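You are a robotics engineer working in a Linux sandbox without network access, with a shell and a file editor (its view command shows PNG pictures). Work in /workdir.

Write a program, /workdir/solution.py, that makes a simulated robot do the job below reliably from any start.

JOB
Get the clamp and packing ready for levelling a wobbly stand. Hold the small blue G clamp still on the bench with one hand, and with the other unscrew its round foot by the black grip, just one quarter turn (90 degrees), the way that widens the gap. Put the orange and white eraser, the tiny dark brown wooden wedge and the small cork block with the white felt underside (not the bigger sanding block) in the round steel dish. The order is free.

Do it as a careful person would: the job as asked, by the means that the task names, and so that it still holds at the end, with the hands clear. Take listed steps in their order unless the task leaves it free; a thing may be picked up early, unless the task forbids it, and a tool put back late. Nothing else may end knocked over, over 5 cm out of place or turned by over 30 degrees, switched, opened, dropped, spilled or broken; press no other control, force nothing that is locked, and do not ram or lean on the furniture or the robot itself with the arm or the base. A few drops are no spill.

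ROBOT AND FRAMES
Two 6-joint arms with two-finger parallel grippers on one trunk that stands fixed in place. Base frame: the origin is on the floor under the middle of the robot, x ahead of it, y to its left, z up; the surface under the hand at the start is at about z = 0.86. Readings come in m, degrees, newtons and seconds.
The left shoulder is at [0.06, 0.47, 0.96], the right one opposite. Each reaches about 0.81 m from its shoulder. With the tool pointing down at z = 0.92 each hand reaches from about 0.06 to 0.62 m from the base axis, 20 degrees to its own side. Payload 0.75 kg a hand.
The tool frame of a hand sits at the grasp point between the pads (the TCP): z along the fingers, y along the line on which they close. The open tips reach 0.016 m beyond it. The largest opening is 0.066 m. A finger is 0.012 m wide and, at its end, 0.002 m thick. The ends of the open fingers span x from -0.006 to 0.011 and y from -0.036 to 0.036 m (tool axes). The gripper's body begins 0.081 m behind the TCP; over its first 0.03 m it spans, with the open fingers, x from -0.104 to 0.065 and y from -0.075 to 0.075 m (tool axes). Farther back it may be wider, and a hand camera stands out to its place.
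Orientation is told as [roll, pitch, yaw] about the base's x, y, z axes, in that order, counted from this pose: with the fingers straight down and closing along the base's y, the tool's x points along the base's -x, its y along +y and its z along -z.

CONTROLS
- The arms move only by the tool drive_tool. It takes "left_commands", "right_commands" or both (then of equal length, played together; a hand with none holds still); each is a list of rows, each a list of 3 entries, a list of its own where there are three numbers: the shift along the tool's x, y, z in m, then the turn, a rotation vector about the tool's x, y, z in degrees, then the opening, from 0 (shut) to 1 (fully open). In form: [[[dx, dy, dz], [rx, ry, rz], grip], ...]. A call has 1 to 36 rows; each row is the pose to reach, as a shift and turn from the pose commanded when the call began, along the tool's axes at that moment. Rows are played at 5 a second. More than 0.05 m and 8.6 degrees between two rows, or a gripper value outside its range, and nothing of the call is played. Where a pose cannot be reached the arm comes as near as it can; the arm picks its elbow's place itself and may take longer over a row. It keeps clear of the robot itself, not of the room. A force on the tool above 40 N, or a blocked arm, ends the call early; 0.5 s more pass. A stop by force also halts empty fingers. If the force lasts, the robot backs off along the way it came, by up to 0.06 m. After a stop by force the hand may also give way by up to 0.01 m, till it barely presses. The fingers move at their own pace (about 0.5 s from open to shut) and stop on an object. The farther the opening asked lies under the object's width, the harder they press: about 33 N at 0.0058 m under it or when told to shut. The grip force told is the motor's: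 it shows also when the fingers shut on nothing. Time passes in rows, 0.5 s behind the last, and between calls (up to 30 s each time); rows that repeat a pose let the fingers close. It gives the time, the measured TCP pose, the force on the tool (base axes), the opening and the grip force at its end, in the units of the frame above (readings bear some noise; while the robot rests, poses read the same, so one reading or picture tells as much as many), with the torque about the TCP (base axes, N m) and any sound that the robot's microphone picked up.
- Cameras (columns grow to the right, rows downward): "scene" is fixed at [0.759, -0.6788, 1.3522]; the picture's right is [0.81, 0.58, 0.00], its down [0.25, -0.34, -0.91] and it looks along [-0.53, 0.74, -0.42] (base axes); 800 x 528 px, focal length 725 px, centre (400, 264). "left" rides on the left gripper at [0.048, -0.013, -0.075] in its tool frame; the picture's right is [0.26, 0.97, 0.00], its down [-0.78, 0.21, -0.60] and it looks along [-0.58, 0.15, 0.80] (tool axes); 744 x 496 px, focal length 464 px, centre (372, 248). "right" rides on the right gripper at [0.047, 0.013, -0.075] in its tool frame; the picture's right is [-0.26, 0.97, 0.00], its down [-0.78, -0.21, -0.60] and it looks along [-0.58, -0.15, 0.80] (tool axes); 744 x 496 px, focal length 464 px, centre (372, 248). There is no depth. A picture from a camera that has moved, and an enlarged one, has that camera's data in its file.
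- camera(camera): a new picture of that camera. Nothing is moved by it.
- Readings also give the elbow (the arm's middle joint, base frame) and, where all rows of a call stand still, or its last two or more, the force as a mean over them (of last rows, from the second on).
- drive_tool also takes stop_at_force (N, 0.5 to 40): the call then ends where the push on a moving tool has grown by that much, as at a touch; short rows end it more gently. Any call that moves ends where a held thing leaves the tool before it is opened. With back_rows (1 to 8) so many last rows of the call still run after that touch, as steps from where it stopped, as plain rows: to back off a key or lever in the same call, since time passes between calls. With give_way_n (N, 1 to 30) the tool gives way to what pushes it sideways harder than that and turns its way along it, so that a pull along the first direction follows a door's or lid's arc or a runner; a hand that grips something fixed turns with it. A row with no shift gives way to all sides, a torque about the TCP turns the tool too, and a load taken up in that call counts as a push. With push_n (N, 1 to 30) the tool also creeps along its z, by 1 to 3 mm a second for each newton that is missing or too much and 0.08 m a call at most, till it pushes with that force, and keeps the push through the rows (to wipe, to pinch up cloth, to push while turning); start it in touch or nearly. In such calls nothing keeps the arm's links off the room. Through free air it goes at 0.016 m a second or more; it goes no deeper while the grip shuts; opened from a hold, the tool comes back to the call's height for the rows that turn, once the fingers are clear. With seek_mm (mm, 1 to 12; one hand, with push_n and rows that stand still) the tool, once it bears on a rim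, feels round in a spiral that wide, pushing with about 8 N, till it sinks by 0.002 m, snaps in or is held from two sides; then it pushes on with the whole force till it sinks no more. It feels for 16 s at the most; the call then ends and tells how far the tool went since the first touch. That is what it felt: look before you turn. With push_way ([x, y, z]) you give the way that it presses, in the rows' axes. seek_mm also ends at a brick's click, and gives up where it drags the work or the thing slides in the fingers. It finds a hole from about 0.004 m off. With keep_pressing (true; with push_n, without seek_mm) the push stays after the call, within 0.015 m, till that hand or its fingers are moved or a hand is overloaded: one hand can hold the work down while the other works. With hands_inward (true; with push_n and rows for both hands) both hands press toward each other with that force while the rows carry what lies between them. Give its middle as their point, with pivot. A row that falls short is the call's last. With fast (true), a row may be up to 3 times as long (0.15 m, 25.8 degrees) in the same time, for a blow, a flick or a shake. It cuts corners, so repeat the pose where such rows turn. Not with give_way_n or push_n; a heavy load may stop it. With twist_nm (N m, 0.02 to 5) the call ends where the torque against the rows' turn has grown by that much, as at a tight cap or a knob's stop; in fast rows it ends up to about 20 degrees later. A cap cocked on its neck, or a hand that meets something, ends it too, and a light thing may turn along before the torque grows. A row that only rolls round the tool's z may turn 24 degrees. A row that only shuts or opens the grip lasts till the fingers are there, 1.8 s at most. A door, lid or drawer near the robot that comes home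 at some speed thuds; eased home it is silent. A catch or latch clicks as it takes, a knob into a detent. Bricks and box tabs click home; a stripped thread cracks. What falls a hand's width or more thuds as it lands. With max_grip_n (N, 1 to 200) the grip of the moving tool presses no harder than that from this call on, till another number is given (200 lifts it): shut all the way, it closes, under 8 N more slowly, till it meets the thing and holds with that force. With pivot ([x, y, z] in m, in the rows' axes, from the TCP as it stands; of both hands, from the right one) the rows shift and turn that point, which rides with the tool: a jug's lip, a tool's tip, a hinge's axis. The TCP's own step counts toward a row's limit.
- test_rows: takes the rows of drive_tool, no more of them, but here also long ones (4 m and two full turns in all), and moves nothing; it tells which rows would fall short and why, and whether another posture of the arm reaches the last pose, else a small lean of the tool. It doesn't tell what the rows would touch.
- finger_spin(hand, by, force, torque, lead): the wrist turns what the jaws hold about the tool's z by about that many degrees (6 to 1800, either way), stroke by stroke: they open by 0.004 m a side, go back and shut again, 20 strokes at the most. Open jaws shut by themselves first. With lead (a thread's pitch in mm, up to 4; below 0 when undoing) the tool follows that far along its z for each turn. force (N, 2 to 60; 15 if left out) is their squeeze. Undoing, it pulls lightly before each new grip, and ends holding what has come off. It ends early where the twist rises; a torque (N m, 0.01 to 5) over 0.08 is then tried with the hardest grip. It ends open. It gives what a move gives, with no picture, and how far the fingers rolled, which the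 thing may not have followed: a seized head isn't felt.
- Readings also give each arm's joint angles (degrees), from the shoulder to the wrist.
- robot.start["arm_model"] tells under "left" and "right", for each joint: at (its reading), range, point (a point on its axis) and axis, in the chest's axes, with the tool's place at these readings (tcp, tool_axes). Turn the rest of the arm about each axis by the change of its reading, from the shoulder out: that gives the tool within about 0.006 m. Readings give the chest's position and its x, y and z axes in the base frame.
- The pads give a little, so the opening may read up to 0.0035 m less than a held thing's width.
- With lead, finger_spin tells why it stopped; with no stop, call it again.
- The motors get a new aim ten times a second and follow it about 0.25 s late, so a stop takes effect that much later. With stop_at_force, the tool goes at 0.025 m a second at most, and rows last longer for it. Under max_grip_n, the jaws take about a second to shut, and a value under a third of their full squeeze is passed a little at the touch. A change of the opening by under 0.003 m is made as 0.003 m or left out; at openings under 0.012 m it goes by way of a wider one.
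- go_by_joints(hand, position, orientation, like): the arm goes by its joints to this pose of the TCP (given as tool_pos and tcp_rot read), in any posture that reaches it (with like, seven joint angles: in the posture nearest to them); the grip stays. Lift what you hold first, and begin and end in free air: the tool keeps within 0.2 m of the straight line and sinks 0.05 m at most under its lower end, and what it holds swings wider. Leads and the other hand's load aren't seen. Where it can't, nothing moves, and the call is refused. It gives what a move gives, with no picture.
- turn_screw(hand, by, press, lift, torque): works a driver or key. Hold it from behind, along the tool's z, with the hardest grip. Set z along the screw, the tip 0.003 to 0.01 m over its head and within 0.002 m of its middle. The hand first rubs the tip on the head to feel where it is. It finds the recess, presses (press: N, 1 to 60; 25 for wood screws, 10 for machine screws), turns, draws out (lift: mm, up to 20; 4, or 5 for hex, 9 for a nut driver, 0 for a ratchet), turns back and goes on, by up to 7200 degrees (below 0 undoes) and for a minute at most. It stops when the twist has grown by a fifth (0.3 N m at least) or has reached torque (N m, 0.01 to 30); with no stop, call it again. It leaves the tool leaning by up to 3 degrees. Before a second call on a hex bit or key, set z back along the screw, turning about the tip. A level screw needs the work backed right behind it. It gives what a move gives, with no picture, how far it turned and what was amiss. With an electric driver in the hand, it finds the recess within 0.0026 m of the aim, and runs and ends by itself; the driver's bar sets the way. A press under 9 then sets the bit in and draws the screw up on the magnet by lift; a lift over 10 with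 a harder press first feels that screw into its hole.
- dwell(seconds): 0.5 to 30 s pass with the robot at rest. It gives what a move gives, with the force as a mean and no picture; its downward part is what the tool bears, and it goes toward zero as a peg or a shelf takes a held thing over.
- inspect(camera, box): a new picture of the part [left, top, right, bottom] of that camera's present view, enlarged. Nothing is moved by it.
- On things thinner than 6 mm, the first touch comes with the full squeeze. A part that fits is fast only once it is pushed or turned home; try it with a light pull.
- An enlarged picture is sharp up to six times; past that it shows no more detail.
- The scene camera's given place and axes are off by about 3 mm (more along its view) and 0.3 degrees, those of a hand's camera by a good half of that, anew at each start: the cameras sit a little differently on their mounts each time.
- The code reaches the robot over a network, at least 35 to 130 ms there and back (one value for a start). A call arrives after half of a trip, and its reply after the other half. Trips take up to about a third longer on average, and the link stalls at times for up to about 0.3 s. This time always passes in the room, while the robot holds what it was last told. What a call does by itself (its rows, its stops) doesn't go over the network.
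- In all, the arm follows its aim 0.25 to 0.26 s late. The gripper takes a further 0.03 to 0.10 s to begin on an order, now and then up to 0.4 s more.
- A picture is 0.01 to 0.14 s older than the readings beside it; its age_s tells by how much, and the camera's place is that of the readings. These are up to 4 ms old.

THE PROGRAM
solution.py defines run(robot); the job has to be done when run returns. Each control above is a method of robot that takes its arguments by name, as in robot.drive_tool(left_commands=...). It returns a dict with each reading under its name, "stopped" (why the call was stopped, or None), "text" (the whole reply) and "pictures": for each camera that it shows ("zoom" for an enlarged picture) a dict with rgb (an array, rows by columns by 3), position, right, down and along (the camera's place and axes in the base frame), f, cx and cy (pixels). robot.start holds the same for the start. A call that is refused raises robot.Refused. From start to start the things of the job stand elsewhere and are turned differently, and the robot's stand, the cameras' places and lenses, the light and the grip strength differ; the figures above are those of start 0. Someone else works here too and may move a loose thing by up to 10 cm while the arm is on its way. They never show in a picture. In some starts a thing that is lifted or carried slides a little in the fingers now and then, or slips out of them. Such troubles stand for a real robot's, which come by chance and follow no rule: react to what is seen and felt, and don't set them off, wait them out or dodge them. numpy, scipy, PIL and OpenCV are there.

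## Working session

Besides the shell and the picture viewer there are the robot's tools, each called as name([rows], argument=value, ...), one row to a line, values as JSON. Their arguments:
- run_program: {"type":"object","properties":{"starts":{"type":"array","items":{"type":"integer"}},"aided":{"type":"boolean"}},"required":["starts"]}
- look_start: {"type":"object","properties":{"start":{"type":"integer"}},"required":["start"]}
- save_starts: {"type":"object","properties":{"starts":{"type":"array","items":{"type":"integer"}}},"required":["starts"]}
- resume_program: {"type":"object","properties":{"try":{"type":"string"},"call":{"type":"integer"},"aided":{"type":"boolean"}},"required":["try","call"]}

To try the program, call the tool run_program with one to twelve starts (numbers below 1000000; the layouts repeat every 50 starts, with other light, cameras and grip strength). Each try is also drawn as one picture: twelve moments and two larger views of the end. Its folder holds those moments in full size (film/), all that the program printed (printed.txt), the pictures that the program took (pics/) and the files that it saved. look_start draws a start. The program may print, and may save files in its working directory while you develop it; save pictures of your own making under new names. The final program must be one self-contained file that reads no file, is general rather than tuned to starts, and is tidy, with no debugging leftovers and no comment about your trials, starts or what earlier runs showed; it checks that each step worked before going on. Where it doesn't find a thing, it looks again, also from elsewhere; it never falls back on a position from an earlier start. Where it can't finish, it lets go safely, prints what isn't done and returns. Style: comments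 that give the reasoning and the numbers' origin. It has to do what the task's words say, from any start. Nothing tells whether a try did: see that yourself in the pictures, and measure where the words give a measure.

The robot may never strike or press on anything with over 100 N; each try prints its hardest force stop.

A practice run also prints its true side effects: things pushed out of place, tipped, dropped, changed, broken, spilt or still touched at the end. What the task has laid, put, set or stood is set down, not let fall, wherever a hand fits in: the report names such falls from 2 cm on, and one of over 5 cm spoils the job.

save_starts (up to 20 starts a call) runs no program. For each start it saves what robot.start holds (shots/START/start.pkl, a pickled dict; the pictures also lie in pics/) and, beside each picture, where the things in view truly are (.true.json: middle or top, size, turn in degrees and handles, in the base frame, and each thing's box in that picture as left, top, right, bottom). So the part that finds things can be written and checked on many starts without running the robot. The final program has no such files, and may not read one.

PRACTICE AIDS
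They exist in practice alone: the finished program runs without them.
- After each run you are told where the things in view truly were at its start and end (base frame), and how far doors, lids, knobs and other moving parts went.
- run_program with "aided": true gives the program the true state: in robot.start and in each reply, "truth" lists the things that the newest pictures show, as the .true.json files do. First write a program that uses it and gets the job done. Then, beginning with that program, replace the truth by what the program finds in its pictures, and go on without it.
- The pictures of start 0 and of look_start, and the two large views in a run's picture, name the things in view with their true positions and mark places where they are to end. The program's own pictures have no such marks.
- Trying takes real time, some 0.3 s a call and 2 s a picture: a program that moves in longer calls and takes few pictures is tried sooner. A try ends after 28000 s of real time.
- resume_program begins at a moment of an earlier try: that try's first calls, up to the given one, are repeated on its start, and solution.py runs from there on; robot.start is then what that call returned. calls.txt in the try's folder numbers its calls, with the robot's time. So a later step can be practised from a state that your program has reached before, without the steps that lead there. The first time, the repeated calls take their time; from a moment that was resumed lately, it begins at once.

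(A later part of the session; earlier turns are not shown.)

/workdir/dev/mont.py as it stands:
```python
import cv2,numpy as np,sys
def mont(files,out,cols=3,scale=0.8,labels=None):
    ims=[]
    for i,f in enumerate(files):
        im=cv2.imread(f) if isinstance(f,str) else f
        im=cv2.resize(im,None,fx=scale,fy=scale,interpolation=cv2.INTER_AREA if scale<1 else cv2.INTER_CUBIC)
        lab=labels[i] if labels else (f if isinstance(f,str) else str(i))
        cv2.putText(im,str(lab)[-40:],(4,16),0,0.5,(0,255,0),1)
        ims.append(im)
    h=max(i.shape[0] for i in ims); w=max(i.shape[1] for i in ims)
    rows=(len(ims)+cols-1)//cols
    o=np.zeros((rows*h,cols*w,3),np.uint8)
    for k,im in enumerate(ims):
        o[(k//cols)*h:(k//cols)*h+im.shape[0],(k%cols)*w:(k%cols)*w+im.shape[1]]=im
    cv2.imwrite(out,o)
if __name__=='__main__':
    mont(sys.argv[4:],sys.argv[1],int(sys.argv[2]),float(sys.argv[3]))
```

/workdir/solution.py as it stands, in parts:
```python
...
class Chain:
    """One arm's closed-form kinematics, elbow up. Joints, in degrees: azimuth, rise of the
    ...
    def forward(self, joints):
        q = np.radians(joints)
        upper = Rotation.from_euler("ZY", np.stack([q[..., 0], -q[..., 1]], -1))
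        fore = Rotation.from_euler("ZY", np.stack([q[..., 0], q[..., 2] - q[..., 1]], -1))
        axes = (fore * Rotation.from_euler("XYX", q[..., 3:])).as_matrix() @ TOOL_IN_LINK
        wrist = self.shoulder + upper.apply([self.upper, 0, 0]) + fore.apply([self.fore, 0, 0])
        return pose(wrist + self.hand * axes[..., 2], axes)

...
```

run_program(starts=[0,3,8,13,20,6], aided=true)

```text
start 0: the program ran to its end; ended at 82 s after 60 calls; force stops 0; side effects: none; picture: runs/005_start0/film.png
truly, at the start (base frame, m): small G clamp middle [0.415, 0.012, 0.872], turned -90.0 degrees; small G clamp screw middle [0.39, -0.084, 0.872], turned to 0.0 degrees (shut -4320.0, open 2880.0); eraser middle [0.559, 0.183, 0.866], turned -162.0 degrees; steel parts dish middle [0.55, -0.026, 0.881], turned -171.0 degrees; mahogany wedge middle [0.481, 0.371, 0.87], turned 148.0 degrees; felt-faced cork rubbing block middle [0.338, -0.262, 0.876], turned -141.0 degrees; small G clamp pad middle [0.39, 0.011, 0.872], slid to 0.0 (shut -0.036, open 0.024); maple headstock veneer middle [0.595, -0.22, 0.861], turned -93.0 degrees; middle bench drawer middle [0.453, -0.2, 0.731], slid to 0.0 (shut 0.0, open 0.34)
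truly, at the end (base frame, m): small G clamp middle [0.415, 0.012, 0.872], turned -90.0 degrees; small G clamp screw middle [0.39, -0.084, 0.872], turned to 0.0 degrees (shut -4320.0, open 2880.0); eraser middle [0.559, 0.183, 0.866], turned -162.0 degrees; steel parts dish middle [0.55, -0.026, 0.881], turned -171.0 degrees; mahogany wedge middle [0.481, 0.371, 0.87], turned 148.0 degrees; felt-faced cork rubbing block middle [0.338, -0.262, 0.876], turned -141.0 degrees; slotted rosewood fingerboard middle [0.31, 0.55, 0.863], turned -90.0 degrees; mahogany block middle [0.6, 0.51, 0.872], turned -116.0 degrees; caliper slider middle [0.584, -0.589, 0.867], slid to -0.0 (shut 0.0, open 0.11); cavity cover template middle [0.544, -0.65, 0.862], turned -90.0 degrees; maple headstock veneer middle [0.595, -0.22, 0.861], turned -93.0 degrees; vernier caliper middle [0.562, -0.642, 0.866], turned -106.0 degrees; black pickup bobbin middle [0.67, 0.38, 0.867], turned -74.0 degrees; maple block middle [0.595, 0.65, 0.872], turned -73.0 degrees; small G clamp pad middle [0.39, 0.011, 0.872], slid to 0.0 (shut -0.036, open 0.024)
truly, parts that move: small G clamp screw turns from -4320 (shut) to 2880 (open) degrees: 0 at the start, 0 to 0 on the way, 0 at the end; small G clamp pad slides from -36 (shut) to 24 (open) mm: 0 at the start, 0 to 0 on the way, 0 at the end; middle bench drawer slides from 0 (shut) to 340 (open) mm: 0 at the start, 0 to 0 on the way, 0 at the end; left bench drawer slides from 0 (shut) to 340 (open) mm: 0 at the start, 0 to 0 on the way, 0 at the end; caliper slider slides from 0 (shut) to 110 (open) mm: -0 at the start, -0 to -0 on the way, -0 at the end; ceiling spotlight switch turns from -28 (shut) to 28 (open) degrees: 28 at the start, 28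 to 28 on the way, 28 at the end; winder speed dial turns from 0 (shut) to 180 (open) degrees: 0 at the start, 0 to 0 on the way, 0 at the end
r [-0.6 -0.2 -1.6] 0.1 dq [ 0.07  0.13  0.42 -0.1  -0.28  0.07] q [16. 99. 96. -0. 93.  1.]
left travel err [-1.5 -0.7 -7.1] 1.3 dq [-0.1  -0.79  0.32 -0.05  0.16 -0.09] q [ -5.  87. 102. -11.  59.  31.]
left straight err [-1.8  1.1 -5.9] 0.7 dq [ 0.09 -0.51  0.45  0.05 -0.22  0.18] q [ -7.  78. 103. -11.  47.  31.]
left straight err [-1.1  0.2 -3.2] 0.7 dq [ 0.07 -0.43  0.01 -0.11  0.29  0.39] q [ -7.  78. 103. -11.  48.  31.]
left straight err [ 0.3 -0.  -2.5] 0.3 dq [-0.03 -0.41 -0.05  0.08 -0.07 -0.12] q [ -8.  78. 103. -11.  47.  31.]
left straight err [-0.2  0.8 -1.5] 0.5 dq [ 0.06 -0.29 -0.13  0.17  0.33 -0.01] q [ -5.  87. 102. -10.  59.  31.]
left travel err [-0.3 -0.7 -7.5] 1.0 dq [-0.07 -0.81 -0.02 -0.04  0.14  0.18] q [-42.  50.  52.  18.  80. -62.]
left straight err [ -1.4   1.4 -10.9] 1.2 dq [ 0.08 -0.86  0.46 -0.15 -0.1   0.04] q [-39.  44.  54.  17.  71. -61.]
left straight err [ 0.8 -1.1 -6.2] 0.4 dq [-0.   -0.82 -0.28 -0.08 -0.13 -0.03] q [-39.  45.  54.  17.  71. -61.]
left straight err [ -1.4   1.  -10.7] 1.2 dq [ 0.01 -0.87  0.42 -0.05 -0.11 -0.05] q [-39.  44.  54.  18.  71. -61.]
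left straight err [  0.1   0.2 -11.1] 1.4 dq [ 0.02 -1.13  0.1  -0.01  0.14  0.14] q [-42.  50.  52.  18.  80. -62.]
left travel err [ 0.2 -0.4 -4.4] 0.7 dq [-0.   -0.62 -0.38 -0.04  0.46 -0.12] q [-45.  50.  45.  -0.  70.  -0.]
left straight err [ 0.4 -2.  -9.2] 0.8 dq [-0.03 -1.14 -0.47 -0.25  0.03 -0.06] q [-45.  39.  39.  -0.  66.  -0.]
left straight err [  0.    0.8 -15. ] 1.4 dq [ 0.01 -1.12  0.47  0.15 -0.19  0.09] q [-45.  39.  40.   0.  66.   0.]
left straight err [ 0.1  0.6 -9.3] 1.3 dq [ 0.   -1.09 -0.54  0.15  0.74  0.08] q [-45.  39.  39.   0.  67.   0.]
left straight err [ -0.3  -0.  -17.4] 2.1 dq [-0.02 -1.44  0.37 -0.01  0.29  0.04] q [-45.  49.  46.  -0.  70.   0.]
left travel err [ -0.6   0.9 -11.8] 1.5 dq [ 0.   -1.07  0.36  0.14  0.02 -0.17] q [-32.  58.  69. -27.  66.  66.]
left straight err [ 0.1  0.3 -7.7] 0.9 dq [ 0.01 -0.91 -0.18  0.12  0.16 -0.12] q [-37.  51.  68. -28.  58.  65.]
left straight err [ -1.2   1.9 -12.2] 1.3 dq [ 0.04 -0.9   0.67  0.02 -0.39 -0.05] q [-37.  51.  69. -28.  58.  65.]
left straight err [-0.8  0.8 -7.5] 1.3 dq [ 0.01 -0.91 -0.29  0.22  0.61 -0.21] q [-37.  51.  68. -28.  59.  65.]
left straight err [ -1.1   1.8 -10.8] 1.7 dq [ 0.01 -0.93  0.31  0.35  0.32 -0.41] q [-32.  58.  69. -27.  66.  66.]
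left travel err [-2.3  2.  -1.8] 0.8 dq [-0.01  0.08  0.41  0.39  0.37  0.01] q [-16.  99.  96.   0.  94.  -1.]

start 3: the program ran to its end; ended at 83 s after 60 calls; force stops 0; side effects: none; picture: runs/005_start3/film.png
truly, at the start (base frame, m): small G clamp middle [0.402, -0.006, 0.872], turned -57.0 degrees; small G clamp screw middle [0.433, -0.1, 0.872], turned to 0.0 degrees (shut -4320.0, open 2880.0); eraser middle [0.599, 0.227, 0.866], turned 159.0 degrees; steel parts dish middle [0.55, -0.01, 0.881], turned -90.0 degrees; mahogany wedge middle [0.511, 0.285, 0.87], turned 114.0 degrees; felt-faced cork rubbing block middle [0.434, -0.28, 0.876], turned -29.0 degrees; small G clamp pad middle [0.381, -0.021, 0.872], slid to 0.0 (shut -0.036, open 0.024); maple headstock veneer middle [0.595, -0.22, 0.861], turned -93.0 degrees; middle bench drawer middle [0.453, -0.2, 0.731], slid to 0.0 (shut 0.0, open 0.34)
truly, at the end (base frame, m): small G clamp middle [0.402, -0.006, 0.872], turned -57.0 degrees; small G clamp screw middle [0.433, -0.1, 0.872], turned to 0.0 degrees (shut -4320.0, open 2880.0); eraser middle [0.599, 0.227, 0.866], turned 159.0 degrees; steel parts dish middle [0.55, -0.01, 0.881], turned -90.0 degrees; mahogany wedge middle [0.511, 0.285, 0.87], turned 114.0 degrees; felt-faced cork rubbing block middle [0.434, -0.28, 0.876], turned -29.0 degrees; slotted rosewood fingerboard middle [0.31, 0.55, 0.863], turned -90.0 degrees; caliper slider middle [0.584, -0.589, 0.867], slid to -0.0 (shut 0.0, open 0.11); maple headstock veneer middle [0.595, -0.22, 0.861], turned -93.0 degrees; cavity cover template middle [0.544, -0.65, 0.862], turned -90.0 degrees; vernier caliper middle [0.562, -0.642, 0.866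], turned -106.0 degrees; black pickup bobbin middle [0.67, 0.38, 0.867], turned -74.0 degrees; small G clamp pad middle [0.381, -0.021, 0.872], slid to 0.0 (shut -0.036, open 0.024)
truly, parts that move: small G clamp screw turns from -4320 (shut) to 2880 (open) degrees: 0 at the start, 0 to 0 on the way, 0 at the end; small G clamp pad slides from -36 (shut) to 24 (open) mm: 0 at the start, 0 to 0 on the way, 0 at the end; middle bench drawer slides from 0 (shut) to 340 (open) mm: 0 at the start, 0 to 0 on the way, 0 at the end; left bench drawer slides from 0 (shut) to 340 (open) mm: 0 at the start, 0 to 0 on the way, 0 at the end; caliper slider slides from 0 (shut) to 110 (open) mm: -0 at the start, -0 to -0 on the way, -0 at the end; winder speed dial turns from 0 (shut) to 180 (open) degrees: 0 at the start, 0 to 0 on the way, 0 at the end; counter reset key slides from 0 (shut) to 2 (open) mm: -0 at the start, -0 to -0 on the way, -0 at the end
travel err [-1.4 -1.3 -3.6] 0.5 dq [-0.05  0.03  0.71 -0.19 -0.18  0.04] q [16. 99. 97. -0. 93.  1.]
left travel err [ 0.7  0.2 -3.8] 0.5 dq [ 0.08 -0.55 -0.06 -0.09  0.03  0.06] q [ -8.  70.  81. -18.  69.  63.]
left straight err [-3.1 -0.1 -8. ] 1.2 dq [-0.09 -0.65  0.51 -0.    0.02  0.04] q [-12.  63.  84. -19.  60.  62.]
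left straight err [-0.  -0.3 -5.9] 0.7 dq [-0.05 -0.73  0.02  0.02 -0.13 -0.23] q [-12.  63.  83. -19.  59.  61.]
left straight err [-0.4  0.7 -5.7] 0.8 dq [ 0.1  -0.66  0.09 -0.07  0.   -0.05] q [-12.  63.  83. -19.  59.  62.]
left straight err [ 0.6 -0.8 -6.2] 0.9 dq [-0.28 -0.86 -0.14  0.48  0.05 -0.23] q [ -9.  69.  81. -18.  69.  62.]
left travel err [ 0.6 -1.1 -6.8] 0.7 dq [-0.09 -0.82 -0.1   0.02 -0.02  0.08] q [-25.  59.  66.   2.  64.  -5.]
left straight err [ 0.2  0.5 -6.3] 0.8 dq [-0.01 -0.79 -0.26  0.21  0.29 -0.22] q [-25.  50.  63.   2.  58.  -5.]
left straight err [ -2.6   0.9 -11.8] 1.4 dq [ 0.02 -0.86  0.57 -0.16 -0.04 -0.12] q [-25.  50.  63.   1.  58.  -5.]
left straight err [ 2.   0.1 -5.2] 0.4 dq [ 0.07 -0.86 -0.5   0.1   0.05 -0.09] q [-25.  50.  62.   2.  58.  -5.]
left straight err [ -1.5   1.  -13.4] 1.8 dq [-0.12 -1.08  0.55  0.43  0.1  -0.25] q [-25.  59.  67.   2.  64.  -5.]
left travel err [ 0.6 -0.9 -8. ] 1.1 dq [ 0.1  -0.99 -0.38 -0.37  0.39 -0.04] q [-44.  46.  36.  -0.  80.  -0.]
left straight err [ 0.9 -0.  -9.3] 1.0 dq [-0.06 -1.03 -0.27  0.37  0.15  0.03] q [-44.  36.  32.   0.  75.   0.]
left straight err [ -0.7   0.4 -11.7] 1.3 dq [ 0.05 -0.94  0.25 -0.22  0.11  0.1 ] q [-44.  36.  32.  -0.  75.   0.]
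left straight err [ 1.1 -0.6 -6.8] 0.6 dq [-0.01 -0.94 -0.53  0.15  0.19  0.13] q [-44.  36.  32.   0.  75.   0.]
left straight err [  0.4   0.7 -18. ] 2.2 dq [-0.05 -1.43  0.55  0.36  0.23  0.07] q [-44.  45.  37.   0.  80.   0.]
left travel err [-1.5  1.1 -9. ] 1.3 dq [ 0.01 -0.76  0.35 -0.17  0.22  0.03] q [-48.  73.  90.  -6.  44.  12.]
left straight err [ 0.5  0.4 -5.6] 1.0 dq [ 0.1  -0.82 -0.44 -0.04  0.64  0.4 ] q [-49.  62.  85.  -6.  38.  12.]
left straight err [-0.3  1.6 -8.9] 1.1 dq [ 0.1  -0.86  0.16 -0.02  0.1  -0.  ] q [-49.  62.  86.  -6.  38.  12.]
left straight err [ 1.  -0.2 -5.2] 0.7 dq [ 0.02 -0.79 -0.37  0.23  0.26 -0.22] q [-49.  62.  85.  -6.  38.  11.]
left straight err [ -0.5   1.5 -11.2] 1.4 dq [ 0.13 -0.99  0.46 -0.19 -0.01  0.09] q [-48.  72.  90.  -6.  44.  12.]
left travel err [-1.1  1.  -2.7] 0.2 dq [ 0.07  0.15  0.64  0.1  -0.29  0.18] q [-16.  99.  97.   0.  93.  -1.]

start 8: the program ran to its end; ended at 85 s after 60 calls; force stops 0; side effects: none; picture: runs/005_start8/film.png
truly, at the start (base frame, m): small G clamp middle [0.415, -0.038, 0.872], turned -90.0 degrees; small G clamp screw middle [0.39, -0.134, 0.872], turned to 0.0 degrees (shut -4320.0, open 2880.0); eraser middle [0.538, 0.065, 0.866], turned -83.0 degrees; steel parts dish middle [0.55, -0.088, 0.881], turned -81.0 degrees; mahogany wedge middle [0.424, 0.33, 0.87], turned -133.0 degrees; felt-faced cork rubbing block middle [0.323, -0.154, 0.876], turned -64.0 degrees; small G clamp pad middle [0.39, -0.039, 0.872], slid to 0.0 (shut -0.036, open 0.024); maple headstock veneer middle [0.595, -0.27, 0.861], turned -93.0 degrees
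truly, at the end (base frame, m): small G clamp middle [0.415, -0.038, 0.872], turned -90.0 degrees; small G clamp screw middle [0.39, -0.134, 0.872], turned to 0.0 degrees (shut -4320.0, open 2880.0); eraser middle [0.538, 0.065, 0.866], turned -83.0 degrees; steel parts dish middle [0.55, -0.088, 0.881], turned -81.0 degrees; mahogany wedge middle [0.424, 0.33, 0.87], turned -133.0 degrees; felt-faced cork rubbing block middle [0.307, -0.07, 0.876], turned -64.0 degrees; slotted rosewood fingerboard middle [0.31, 0.5, 0.863], turned -90.0 degrees; maple headstock veneer middle [0.595, -0.27, 0.861], turned -93.0 degrees; small G clamp pad middle [0.39, -0.039, 0.872], slid to 0.0 (shut -0.036, open 0.024); caliper slider middle [0.584, -0.639, 0.867], slid to -0.0 (shut 0.0, open 0.11); black pickup bobbin middle [0.67, 0.33, 0.867], turned -74.0 degrees; cavity cover template middle [0.544, -0.7, 0.862], turned -90.0 degrees
truly, parts that move: small G clamp screw turns from -4320 (shut) to 2880 (open) degrees: 0 at the start, 0 to 0 on the way, 0 at the end; small G clamp pad slides from -36 (shut) to 24 (open) mm: 0 at the start, 0 to 0 on the way, 0 at the end; left bench drawer slides from 0 (shut) to 340 (open) mm: 0 at the start, 0 to 0 on the way, 0 at the end; caliper slider slides from 0 (shut) to 110 (open) mm: -0 at the start, -0 to -0 on the way, -0 at the end; winder speed dial turns from 0 (shut) to 180 (open) degrees: 0 at the start, 0 to 0 on the way, 0 at the end; counter reset key slides from 0 (shut) to 2 (open) mm: -0 at the start, -0 to -0 on the way, -0 at the end
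travel err [-2.6 -0.1 -2.3] 0.5 dq [0.06 0.17 0.59 0.11 0.08 0.16] q [16. 99. 96.  0. 94.  1.]
left travel err [ 1.8 -1.  -3.7] 0.4 dq [ 0.12 -0.7  -0.17 -0.08 -0.25  0.23] q [-42.  76.  89.  20.  78. -93.]
left straight err [-1.6  1.4 -5.7] 1.0 dq [ 0.01 -0.67  0.29  0.01  0.1  -0.04] q [-36.  72.  97.  22.  66. -92.]
left straight err [ 1.8 -0.  -2.2] 0.4 dq [ 0.09 -0.62 -0.34  0.14  0.04 -0.17] q [-36.  72.  96.  22.  66. -93.]
left straight err [-2.1  2.5 -6.9] 0.9 dq [ 0.11 -0.45  0.84  0.08 -0.47  0.01] q [-36.  73.  97.  22.  65. -92.]
left straight err [ 0.2 -1.  -3.2] 1.1 dq [ 0.15 -0.81 -0.49 -0.53  0.49  0.52] q [-42.  76.  89.  20.  78. -93.]
left travel err [ 0.3 -0.9 -8.4] 1.1 dq [-0.05 -0.91 -0.12 -0.02  0.06 -0.49] q [-30.  39.  33. -16.  85.  52.]
left straight err [ 1.2  0.2 -8.9] 0.8 dq [ 0.03 -1.16 -0.58  0.15  0.19  0.06] q [-33.  33.  32. -15.  78.  52.]
left straight err [ -1.8   1.8 -15.9] 1.9 dq [ 0.01 -1.26  0.43  0.14  0.17  0.03] q [-33.  32.  33. -15.  78.  52.]
left straight err [ 1.5 -0.2 -8.9] 0.6 dq [-0.01 -1.07 -0.38  0.19 -0.14  0.04] q [-33.  33.  33. -15.  78.  52.]
left straight err [  0.9  -1.7 -13.9] 1.4 dq [-0.1  -1.57 -0.31  0.01  0.04 -0.33] q [-30.  38.  33. -16.  85.  52.]
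left travel err [  1.5   1.1 -18.9] 2.3 dq [ 0.16 -1.72 -0.08  0.06  0.56  0.55] q [-49.  52.  61.   0.  43.   1.]
left straight err [ 2.3  0.4 -8.9] 0.9 dq [ 0.14 -1.08 -0.53  0.15  0.25  0.38] q [-49.  40.  48.   0.  43.   0.]
left straight err [ -0.3   2.2 -15.3] 1.6 dq [ 0.14 -1.03  0.45 -0.15  0.12  0.37] q [-49.  40.  49.  -0.  43.   0.]
left straight err [ 2.  -0.  -8.7] 0.8 dq [ 0.07 -1.04 -0.46  0.31  0.12  0.12] q [-49.  40.  48.   0.  43.   0.]
left straight err [ -0.8  -0.2 -17.3] 2.3 dq [-0.03 -1.61 -0.25 -0.16  0.94  0.01] q [-49.  52.  60.  -0.  44.   0.]
left travel err [ 0.8 -0.9 -5. ] 0.4 dq [-0.01 -0.64 -0.14 -0.07 -0.09  0.04] q [-37.  52.  59. -26.  66.  59.]
left straight err [ 0.4 -1.2 -7.9] 0.7 dq [-0.06 -1.11 -0.55  0.03  0.21  0.05] q [-41.  44.  56. -26.  60.  58.]
left straight err [ -2.1   2.4 -15.7] 1.7 dq [-0.04 -1.08  0.76  0.24 -0.18 -0.09] q [-41.  44.  58. -25.  60.  58.]
left straight err [ 0.1 -0.  -9.7] 0.9 dq [-0.03 -1.04 -0.15  0.14  0.02 -0.03] q [-41.  44.  57. -26.  60.  58.]
left straight err [ -1.3   0.6 -15.4] 2.0 dq [-0.06 -1.4   0.27  0.15  0.29 -0.26] q [-38.  51.  60. -26.  67.  59.]
left travel err [-1.9  1.  -2.1] 0.6 dq [-0.05  0.02  0.42  0.19  0.2   0.06] q [-16.  99.  96.   0.  94.  -1.]

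start 13: the program ran to its end; ended at 84 s after 60 calls; force stops 0; side effects: none; picture: runs/005_start13/film.png
truly, at the start (base frame, m): small G clamp middle [0.355, -0.051, 0.872], turned -68.0 degrees; small G clamp screw middle [0.368, -0.149, 0.872], turned to 0.0 degrees (shut -4320.0, open 2880.0); eraser middle [0.652, 0.097, 0.866], turned -23.0 degrees; steel parts dish middle [0.501, 0.043, 0.881], turned -90.0 degrees; mahogany wedge middle [0.392, 0.344, 0.87], turned -36.0 degrees; felt-faced cork rubbing block middle [0.324, -0.344, 0.876], turned -106.0 degrees; small G clamp pad middle [0.332, -0.061, 0.872], slid to 0.0 (shut -0.036, open 0.024); maple headstock veneer middle [0.545, -0.27, 0.861], turned -93.0 degrees; sponge middle [0.64, -0.04, 0.876]
truly, at the end (base frame, m): small G clamp middle [0.355, -0.051, 0.872], turned -68.0 degrees; small G clamp screw middle [0.368, -0.149, 0.872], turned to 0.0 degrees (shut -4320.0, open 2880.0); eraser middle [0.652, 0.097, 0.866], turned -23.0 degrees; steel parts dish middle [0.489, -0.044, 0.881], turned -92.0 degrees; mahogany wedge middle [0.392, 0.344, 0.87], turned -36.0 degrees; felt-faced cork rubbing block middle [0.324, -0.344, 0.876], turned -106.0 degrees; slotted rosewood fingerboard middle [0.26, 0.5, 0.863], turned -90.0 degrees; mahogany block middle [0.55, 0.46, 0.872], turned -116.0 degrees; maple headstock veneer middle [0.545, -0.27, 0.861], turned -93.0 degrees; maple block middle [0.545, 0.6, 0.872], turned -73.0 degrees; black pickup bobbin middle [0.62, 0.33, 0.867], turned -74.0 degrees; caliper slider middle [0.534, -0.639, 0.867], slid to -0.0 (shut 0.0, open 0.11); small G clamp pad middle [0.332, -0.061, 0.872], slid to 0.0 (shut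 -0.036, open 0.024); cavity cover template middle [0.494, -0.7, 0.862], turned -90.0 degrees; vernier caliper middle [0.512, -0.692, 0.866], turned -106.0 degrees; black humbucker pickup middle [0.67, -0.43, 0.869], turned -69.0 degrees
truly, parts that move: small G clamp screw turns from -4320 (shut) to 2880 (open) degrees: 0 at the start, 0 to 0 on the way, 0 at the end; small G clamp pad slides from -36 (shut) to 24 (open) mm: 0 at the start, 0 to 0 on the way, 0 at the end; drill table clamp turns from 0 (shut) to 95 (open) degrees: 95 at the start, 95 to 95 on the way, 95 at the end; winder speed dial turns from 0 (shut) to 180 (open) degrees: 0 at the start, 0 to 0 on the way, 0 at the end; counter reset key slides from 0 (shut) to 2 (open) mm: -0 at the start, -0 to -0 on the way, -0 at the end; winder platter turns from 0 (shut) to 360 (open) degrees: 0 at the start, 0 to 0 on the way, 0 at the end; caliper slider slides from 0 (shut) to 110 (open) mm: -0 at the start, -0 to -0 on the way, -0 at the end
right travel err [-1.3  0.5 -1.3] 0.5 dq [ 0.35  0.02  0.27 -0.19  0.06  0.04] q [17. 99. 96. -0. 93.  1.]
left travel err [-1.8 -0.5 -1.7] 0.2 dq [-0.08  0.22  0.5  -0.17 -0.21 -0.05] q [-11. 103. 116. -10.  59.  28.]
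left straight err [-1.8  1.  -4.9] 0.9 dq [ 0.17 -0.57  0.31 -0.16  0.04  0.29] q [-14.  92. 119. -10.  46.  28.]
left straight err [1.2 0.1 0.8] 0.5 dq [-0.1  -0.09 -0.24  0.4   0.02 -0.01] q [-15.  92. 118. -10.  45.  27.]
left straight err [-1.4  0.3 -0.5] 0.2 dq [ 0.01  0.15  0.23 -0.04  0.04  0.24] q [-15.  93. 119. -10.  46.  28.]
left straight err [-0.6  1.1  0.4] 0.4 dq [ 0.12  0.3   0.17  0.11 -0.04  0.32] q [-11. 104. 116.  -9.  60.  29.]
left travel err [ -0.8   0.8 -11.3] 1.1 dq [-0.02 -0.73  0.57  0.18 -0.23 -0.14] q [-36.  48.  57.  10.  48. -18.]
left straight err [ -1.8   1.8 -12.2] 1.4 dq [ 0.13 -0.76  0.43 -0.45  0.15  0.27] q [-35.  36.  45.   9.  48. -16.]
left straight err [ 0.8  0.5 -7.9] 0.7 dq [ 0.01 -0.87 -0.3   0.28  0.1  -0.  ] q [-35.  36.  45.  10.  48. -16.]
left straight err [ -1.8   0.1 -11.6] 1.1 dq [-0.   -0.78  0.4  -0.36 -0.13 -0.06] q [-35.  36.  45.   9.  47. -16.]
left straight err [ -1.7   3.2 -17.8] 2.2 dq [ 0.15 -1.14  0.73 -0.05  0.28  0.43] q [-36.  48.  58.  10.  48. -17.]
left travel err [ -0.2   0.7 -10.2] 1.3 dq [ 0.01 -0.78  0.52  0.09 -0.   -0.28] q [-44.  63.  65.   0.  70.  -0.]
left straight err [ 1.6 -1.  -8. ] 0.6 dq [ 0.03 -1.01 -0.19  0.06 -0.22 -0.17] q [-44.  55.  63.   0.  62.  -0.]
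left straight err [ -0.8   0.8 -11.8] 1.3 dq [-0.02 -0.97  0.46  0.07 -0.13 -0.22] q [-44.  55.  64.   0.  62.  -0.]
left straight err [ 0.7 -0.7 -7.5] 0.9 dq [-0.02 -1.01 -0.35  0.07  0.24 -0.22] q [-44.  55.  63.   0.  63.  -0.]
left straight err [-0.7  0.2 -9.3] 1.5 dq [-0.07 -0.91  0.12  0.08  0.47 -0.26] q [-44.  63.  65.   0.  70.  -0.]
left travel err [-1.6  1.3 -8.2] 1.1 dq [ 0.09 -0.54  0.58 -0.52 -0.05  0.5 ] q [-52.  70.  86. -11.  46.  22.]
left straight err [-1.   0.6 -7.6] 0.9 dq [-0.21 -0.64  0.27  0.6  -0.24 -0.27] q [-54.  59.  81. -10.  40.  20.]
left straight err [-1.7 -0.7 -5.8] 0.8 dq [-0.17 -0.66 -0.08 -0.07  0.17 -0.37] q [-54.  59.  81. -11.  40.  20.]
left straight err [-2.   1.5 -8.5] 1.1 dq [-0.06 -0.63  0.42 -0.08  0.01 -0.04] q [-54.  59.  81. -11.  40.  21.]
left straight err [-1.1  2.6 -9.8] 1.7 dq [ 0.13 -0.79  0.33 -0.06  0.58  0.22] q [-52.  69.  86. -11.  47.  21.]
left travel err [-1.9  2.5 -2.1] 0.5 dq [0.36 0.17 0.54 0.09 0.13 0.46] q [-16.  99.  96.   0.  94.  -1.]

start 20: the program ran to its end; ended at 85 s after 60 calls; force stops 0; side effects: none; picture: runs/005_start20/film.png
truly, at the start (base frame, m): small G clamp middle [0.415, 0.062, 0.872], turned -90.0 degrees; small G clamp screw middle [0.39, -0.034, 0.872], turned to 0.0 degrees (shut -4320.0, open 2880.0); eraser middle [0.63, 0.186, 0.866], turned 88.0 degrees; steel parts dish middle [0.55, 0.04, 0.881], turned -90.0 degrees; mahogany wedge middle [0.319, 0.299, 0.87], turned 29.0 degrees; felt-faced cork rubbing block middle [0.354, -0.057, 0.876], turned -90.0 degrees; small G clamp pad middle [0.39, 0.061, 0.872], slid to 0.0 (shut -0.036, open 0.024); maple headstock veneer middle [0.595, -0.17, 0.861], turned -93.0 degrees; middle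 bench drawer middle [0.453, -0.15, 0.731], slid to 0.0 (shut 0.0, open 0.34)
truly, at the end (base frame, m): small G clamp middle [0.415, 0.062, 0.872], turned -90.0 degrees; small G clamp screw middle [0.39, -0.034, 0.872], turned to 0.0 degrees (shut -4320.0, open 2880.0); eraser middle [0.63, 0.186, 0.866], turned 88.0 degrees; steel parts dish middle [0.55, 0.04, 0.881], turned -90.0 degrees; mahogany wedge middle [0.319, 0.299, 0.87], turned 29.0 degrees; felt-faced cork rubbing block middle [0.338, 0.006, 0.876], turned -91.0 degrees; slotted rosewood fingerboard middle [0.31, 0.6, 0.863], turned -90.0 degrees; caliper slider middle [0.584, -0.539, 0.867], slid to -0.0 (shut 0.0, open 0.11); cavity cover template middle [0.545, -0.6, 0.862], turned -90.0 degrees; vernier caliper middle [0.562, -0.592, 0.866], turned -106.0 degrees; mahogany block middle [0.6, 0.56, 0.872], turned -116.0 degrees; small G clamp pad middle [0.39, 0.061, 0.872], slid to 0.0 (shut -0.036, open 0.024); black pickup bobbin middle [0.67, 0.43, 0.867], turned -74.0 degrees; maple headstock veneer middle [0.595, -0.17, 0.861], turned -93.0 degrees; test box toggle switch middle [0.603, -0.68, 0.908], turned to 32.0 degrees (shut 32.0, open -32.0)
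truly, parts that move: small G clamp screw turns from -4320 (shut) to 2880 (open) degrees: 0 at the start, 0 to 0 on the way, 0 at the end; small G clamp pad slides from -36 (shut) to 24 (open) mm: 0 at the start, 0 to 0 on the way, 0 at the end; middle bench drawer slides from 0 (shut) to 340 (open) mm: 0 at the start, 0 to 0 on the way, 0 at the end; left bench drawer slides from 0 (shut) to 340 (open) mm: 0 at the start, 0 to 0 on the way, 0 at the end; winder speed dial turns from 0 (shut) to 180 (open) degrees: 0 at the start, 0 to 0 on the way, 0 at the end; counter reset key slides from 0 (shut) to 2 (open) mm: -0 at the start, -0 to -0 on the way, -0 at the end; caliper slider slides from 0 (shut) to 110 (open) mm: -0 at the start, -0 to -0 on the way, -0 at the end; test box toggle switch turns from 32 (shut) to -32 (open) degrees: 32 at the start, 32 to 32 on the way, 32 at the end
travel err [-0.8  1.4 -1.9] 0.3 dq [ 0.28  0.03  0.39  0.1  -0.26 -0.02] q [17. 99. 96.  0. 93.  1.]
left travel err [-0.4  1.6 -4.2] 0.9 dq [ 0.08 -0.47  0.38  0.01  0.03  0.16] q [-60.  93. 107.  21.  77. -94.]
left straight err [-2.3  3.4 -4.1] 0.8 dq [ 0.11 -0.07  0.77 -0.08 -0.12  0.14] q [-53.  88. 115.  22.  63. -92.]
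left straight err [0.7 0.5 2.2] 0.7 dq [ 0.24  0.59  0.15 -0.06 -0.31  0.22] q [-53.  89. 115.  22.  62. -92.]
left straight err [ 0.3  1.1 -0.9] 0.4 dq [ 0.15 -0.15  0.05  0.03  0.06  0.35] q [-53.  88. 115.  22.  63. -92.]
left straight err [-2.2  1.8 -0.1] 0.2 dq [-0.22  0.52  0.51 -0.    0.06 -0.38] q [-60.  94. 107.  21.  77. -95.]
left travel err [ 1.  -0.1 -9.5] 0.8 dq [ 0.03 -0.78  0.29 -0.06 -0.33 -0.01] q [-15.  36.  28. -17.  84.  74.]
left straight err [ -1.8   0.4 -13.4] 1.6 dq [-0.06 -1.22 -0.01  0.17  0.39 -0.14] q [-19.  31.  30. -16.  77.  73.]
left straight err [ -1.   -0.3 -13.8] 1.3 dq [-0.08 -1.12  0.33  0.07 -0.22 -0.19] q [-19.  31.  31. -16.  76.  73.]
left straight err [ -0.9  -0.  -12.8] 1.4 dq [-0.02 -1.17  0.06 -0.03  0.05 -0.28] q [-19.  31.  30. -16.  76.  73.]
left straight err [  1.9   0.5 -13.6] 1.6 dq [ 0.01 -2.01 -1.37  0.28  0.89 -0.39] q [-15.  34.  26. -17.  85.  74.]
left travel err [ -0.1   1.3 -12.5] 1.6 dq [ 0.13 -0.9   0.61 -0.08  0.09  0.27] q [-41.  55.  52.  -0.  74.   0.]
left straight err [-0.1  0.8 -9.6] 1.1 dq [ 0.02 -0.84  0.17  0.13  0.09  0.19] q [-41.  46.  50.   0.  68.   0.]
left straight err [ 0.7 -0.3 -7.5] 0.7 dq [ 0.01 -0.82 -0.11  0.06 -0.01  0.11] q [-41.  46.  49.   0.  68.   0.]
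left straight err [ -1.9   2.  -13.5] 1.6 dq [ 0.01 -0.77  0.93  0.06 -0.1   0.11] q [-41.  46.  50.   0.  68.   0.]
left straight err [ 0.9 -0.3 -8.6] 1.3 dq [-0.02 -1.13 -0.44  0.17  0.61  0.06] q [-41.  55.  51.   0.  75.   0.]
left travel err [-1.7  0.4 -9.2] 1.1 dq [-0.06 -0.68  0.65 -0.04 -0.22  0.12] q [-27.  63.  77. -29.  66.  73.]
left straight err [-0.2 -0.2 -6.4] 0.9 dq [-0.07 -0.79 -0.14  0.16  0.08 -0.31] q [-32.  56.  76. -30.  58.  72.]
left straight err [-2.5  0.8 -9.2] 1.2 dq [-0.   -0.8   0.42 -0.22  0.1   0.2 ] q [-32.  56.  77. -30.  58.  72.]
left straight err [ 1.3  1.  -7.4] 0.7 dq [ 0.02 -0.85 -0.1   0.46 -0.19  0.18] q [-32.  56.  76. -30.  57.  72.]
left straight err [-0.5  0.7 -7.5] 1.0 dq [-0.   -0.76  0.15  0.17  0.15  0.16] q [-27.  63.  76. -29.  66.  73.]
left travel err [-1.4  0.5 -2.5] 0.5 dq [-0.21  0.04  0.51  0.29 -0.07 -0.1 ] q [-16.  99.  96.   0.  93.  -1.]

start 6: the program ran to its end; ended at 87 s after 60 calls; force stops 0; side effects: none; picture: runs/005_start6/film.png
truly, at the start (base frame, m): small G clamp middle [0.415, 0.012, 0.872], turned -90.0 degrees; small G clamp screw middle [0.39, -0.084, 0.872], turned to 0.0 degrees (shut -4320.0, open 2880.0); eraser middle [0.571, 0.155, 0.866], turned 90.0 degrees; steel parts dish middle [0.55, -0.01, 0.881], turned -90.0 degrees; mahogany wedge middle [0.489, 0.22, 0.87], turned 58.0 degrees; felt-faced cork rubbing block middle [0.296, -0.053, 0.876], turned 58.0 degrees; small G clamp pad middle [0.39, 0.011, 0.872], slid to 0.0 (shut -0.036, open 0.024); maple headstock veneer middle [0.595, -0.22, 0.861], turned -93.0 degrees; middle bench drawer middle [0.453, -0.2, 0.731], slid to 0.0 (shut 0.0, open 0.34)
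truly, at the end (base frame, m): small G clamp middle [0.415, 0.012, 0.872], turned -90.0 degrees; small G clamp screw middle [0.39, -0.084, 0.872], turned to 0.0 degrees (shut -4320.0, open 2880.0); eraser middle [0.571, 0.155, 0.866], turned 90.0 degrees; steel parts dish middle [0.55, -0.01, 0.881], turned -90.0 degrees; mahogany wedge middle [0.489, 0.22, 0.87], turned 58.0 degrees; felt-faced cork rubbing block middle [0.296, -0.053, 0.876], turned 58.0 degrees; slotted rosewood fingerboard middle [0.31, 0.55, 0.863], turned -90.0 degrees; caliper slider middle [0.584, -0.589, 0.867], slid to -0.0 (shut 0.0, open 0.11); cavity cover template middle [0.545, -0.65, 0.862], turned -90.0 degrees; maple headstock veneer middle [0.595, -0.22, 0.861], turned -93.0 degrees; vernier caliper middle [0.562, -0.642, 0.866], turned -106.0 degrees
truly, parts that move: small G clamp screw turns from -4320 (shut) to 2880 (open) degrees: 0 at the start, 0 to 0 on the way, 0 at the end; small G clamp pad slides from -36 (shut) to 24 (open) mm: 0 at the start, 0 to 0 on the way, 0 at the end; middle bench drawer slides from 0 (shut) to 340 (open) mm: 0 at the start, 0 to 0 on the way, 0 at the end; left bench drawer slides from 0 (shut) to 340 (open) mm: 0 at the start, 0 to 0 on the way, 0 at the end; caliper slider slides from 0 (shut) to 110 (open) mm: -0 at the start, -0 to -0 on the way, -0 at the end; winder speed dial turns from 0 (shut) to 180 (open) degrees: 0 at the start, 0 to 0 on the way, 0 at the end; counter reset key slides from 0 (shut) to 2 (open) mm: -0 at the start, -0 to -0 on the way, -0 at the end
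 0.58  0.11 -0.08 -0.23] q [16. 99. 96.  0. 93.  1.]
left travel err [ 0.3 -0.8 -7.9] 1.1 dq [ 0.05 -0.97 -0.15 -0.22  0.09  0.31] q [ -46.   45.   44.   19.   97. -102.]
left straight err [ -2.1   0.9 -11.4] 1.6 dq [ 0.02 -1.07  0.41 -0.25 -0.    0.3 ] q [ -42.   46.   57.   20.   84. -103.]
left straight err [ 0.6  0.4 -8.9] 0.9 dq [ 0.03 -1.02  0.06  0.17 -0.21  0.02] q [ -42.   46.   57.   20.   84. -103.]
left straight err [-0.9 -0.6 -8.9] 1.1 dq [ 0.02 -0.99 -0.   -0.37 -0.04  0.11] q [ -42.   46.   57.   19.   84. -103.]
left straight err [-0.6 -2.2 -8.1] 1.3 dq [-0.09 -1.45 -0.93 -0.32  0.81 -0.3 ] q [ -46.   45.   43.   19.   98. -103.]
left travel err [ 1.4 -1.5 -9.5] 0.9 dq [-0.16 -1.11 -0.29  0.18 -0.13 -0.44] q [-19.  36.  27. -19.  92.  69.]
left straight err [ -0.9   1.  -12.1] 1.3 dq [ 0.12 -0.97  0.47 -0.21 -0.16  0.13] q [-22.  33.  35. -19.  82.  69.]
left straight err [ 0.4  1.  -9.3] 0.9 dq [ 0.06 -1.05 -0.26  0.15  0.17  0.19] q [-22.  33.  34. -18.  83.  69.]
left straight err [ -0.9   1.1 -10.5] 1.2 dq [ 0.1  -0.95  0.17 -0.08  0.13  0.17] q [-22.  33.  34. -19.  83.  69.]
left straight err [  0.1  -0.4 -12.4] 1.7 dq [-0.02 -1.45 -0.36 -0.04  0.47 -0.43] q [-19.  36.  27. -19.  93.  69.]
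left travel err [  0.9  -0.5 -14.7] 1.6 dq [ 0.06 -1.3   0.25 -0.12  0.05  0.07] q [-44.  45.  37.  -0.  80.   0.]
left straight err [  0.7  -0.9 -10.6] 1.1 dq [-0.08 -1.4  -0.76  0.2   0.46 -0.04] q [-44.  36.  31.   0.  76.  -0.]
left straight err [ -0.3  -0.7 -16.1] 1.5 dq [-0.   -1.44  0.14 -0.2  -0.08  0.04] q [-44.  36.  32.  -0.  75.   0.]
left straight err [  1.4   0.2 -15.2] 1.2 dq [ 0.08 -1.31  0.27  0.08 -0.38  0.05] q [-44.  36.  32.   0.  75.   0.]
left straight err [  1.2   1.5 -15.5] 2.2 dq [ 0.1  -1.54 -0.13  0.24  0.79  0.14] q [-44.  45.  37.   0.  81.   0.]
left travel err [ -1.6   0.7 -11.1] 1.6 dq [-0.04 -0.9   0.52  0.02  0.01 -0.41] q [-32.  58.  69. -28.  66.  66.]
left straight err [ 0.4 -0.2 -6.4] 0.8 dq [-0.04 -0.88 -0.39  0.26  0.26 -0.15] q [-37.  51.  67. -28.  58.  65.]
left straight err [ -2.5   0.6 -10.4] 1.3 dq [-0.03 -0.87  0.42 -0.26  0.05  0.19] q [-37.  51.  68. -28.  58.  65.]
left straight err [-0.7  0.5 -9.2] 0.9 dq [-0.08 -0.82  0.23  0.21 -0.22  0.06] q [-37.  51.  68. -28.  58.  65.]
left straight err [ 1.5  1.6 -8.7] 1.5 dq [ 0.23 -1.25 -0.54  0.23  0.8  -0.04] q [-32.  58.  68. -27.  66.  66.]
left travel err [-2.3  0.8 -0.5] 0.6 dq [-0.29  0.2   0.26  0.39  0.34 -0.06] q [-17. 100.  96.   0.  94.  -1.]
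```

```bash
cd /workdir; cp solution.py dev/s005.py; cat > dev/fitlag.py <<'E'
import sys,glob,pickle;sys.path.insert(0,'dev')
from s005 import *
np.set_printoptions(suppress=True,linewidth=200,precision=2)
d=pickle.load(open('shots/0/start.pkl','rb'));c=Chain(d['arm_model']['right'],np.array([0,0,.96]))
D=[]
for k,f in enumerate(sorted(glob.glob('runs/005*/log.pkl'))):
    for e in pickle.load(open(f,'rb')):
        if e[0]=='mv': D.append((k,e[1]=='left',e[2],*e[3:]))
K=np.array([x[0] for x in D]);Lf=np.array([x[1] for x in D]);q0,qt,qc,qm,dl=[np.array([x[i] for x in D]) for i in (3,4,5,6,7)]
lag=qc-qm;mv=qm-q0
T=c.forward(qm);az=np.radians(qm[:,0]);rad=np.stack([np.cos(az),np.sin(az),0*az],1)
hz=(T[:,:3,2]*rad).sum(1)
c1=np.cos(np.radians(qm[:,1]));c2=np.cos(np.radians(qm[:,1]-qm[:,2]))
reach=((T[:,:3,3]-c.shoulder)*rad).sum(1)
for j in range(6):
    s=np.sign(dl[:,j]);m=(np.abs(mv[:,j])>0.5)&(np.sign(mv[:,j])==s)&(np.abs(dl[:,j])>0.05)
    for nm,X in (('c',np.c_[s*0+1,s]),('full',np.c_[s*0+1,s,c1,c2,hz,s*c1]),('reach',np.c_[s*0+1,s,reach,s*reach])):
        b=np.linalg.lstsq(X[m],lag[m,j],rcond=None)[0];r=lag[:,j]-X@b
        print(j,nm,m.sum(),b,'rms',r[m].std().round(2))
    if j in(1,2):
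        for k in range(6): print('  ',k,[ (r[m&(K==k)&(Lf==l)&(s==sg)].mean().round(2).item()) for l in (0,1) for sg in (-1,1)])
E
python3 dev/fitlag.py 2>/dev/null; P=runs/005_start8/pics; python3 dev/mont.py v/a.jpg 4 0.62 $(ls $P/*.png | tail -n +4)
```

```text
0 c 110 [-0.01  0.16] rms 0.12
0 full 110 [ 0.06  0.17  0.02 -0.06 -0.07 -0.04] rms 0.12
0 reach 110 [-0.    0.22 -0.02 -0.13] rms 0.12
1 c 140 [1.12 0.85] rms 0.52
1 full 140 [-1.87  0.73  1.06  2.69  0.19  0.64] rms 0.18
1 reach 140 [-0.35  0.34  3.35  1.44] rms 0.2
   0 [-0.02, -0.2, 0.02, 0.06]
   1 [-0.0, 0.02, -0.14, -0.17]
   2 [0.03, 0.05, -0.13, -0.11]
   3 [-0.04, 0.1, -0.06, 0.06]
   4 [0.04, -0.02, 0.23, 0.06]
   5 [0.03, -0.01, 0.07, 0.25]
2 c 173 [-0.31  0.34] rms 0.28
2 full 173 [ 0.05  0.48  0.17 -0.51  0.13 -0.26] rms 0.27
2 reach 173 [-0.57  0.63  0.49 -0.56] rms 0.27
   0 [-0.19, -0.08, 0.06, 0.06]
   1 [-0.01, -0.05, -0.24, -0.02]
   2 [0.0, 0.02, -0.09, -0.16]
   3 [-0.06, -0.23, 0.09, 0.02]
   4 [-0.05, 0.01, 0.27, 0.14]
   5 [-0.02, -0.02, 0.15, 0.14]
3 c 101 [0.01 0.12] rms 0.23
3 full 101 [ 0.71  0.07 -0.01 -0.66 -0.23  0.12] rms 0.22
3 reach 101 [ 0.13  0.02 -0.26  0.21] rms 0.22
4 c 153 [-0.1   0.19] rms 0.25
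4 full 153 [-0.35  0.2  -0.12  0.4  -0.44 -0.06] rms 0.24
4 reach 153 [ 0.2   0.25 -0.64 -0.15] rms 0.24
5 c 101 [-0.02  0.19] rms 0.23
5 full 101 [-0.56  0.17  0.04  0.55 -0.06  0.05] rms 0.23
5 reach 101 [-0.06  0.13  0.09  0.14] rms 0.23
```

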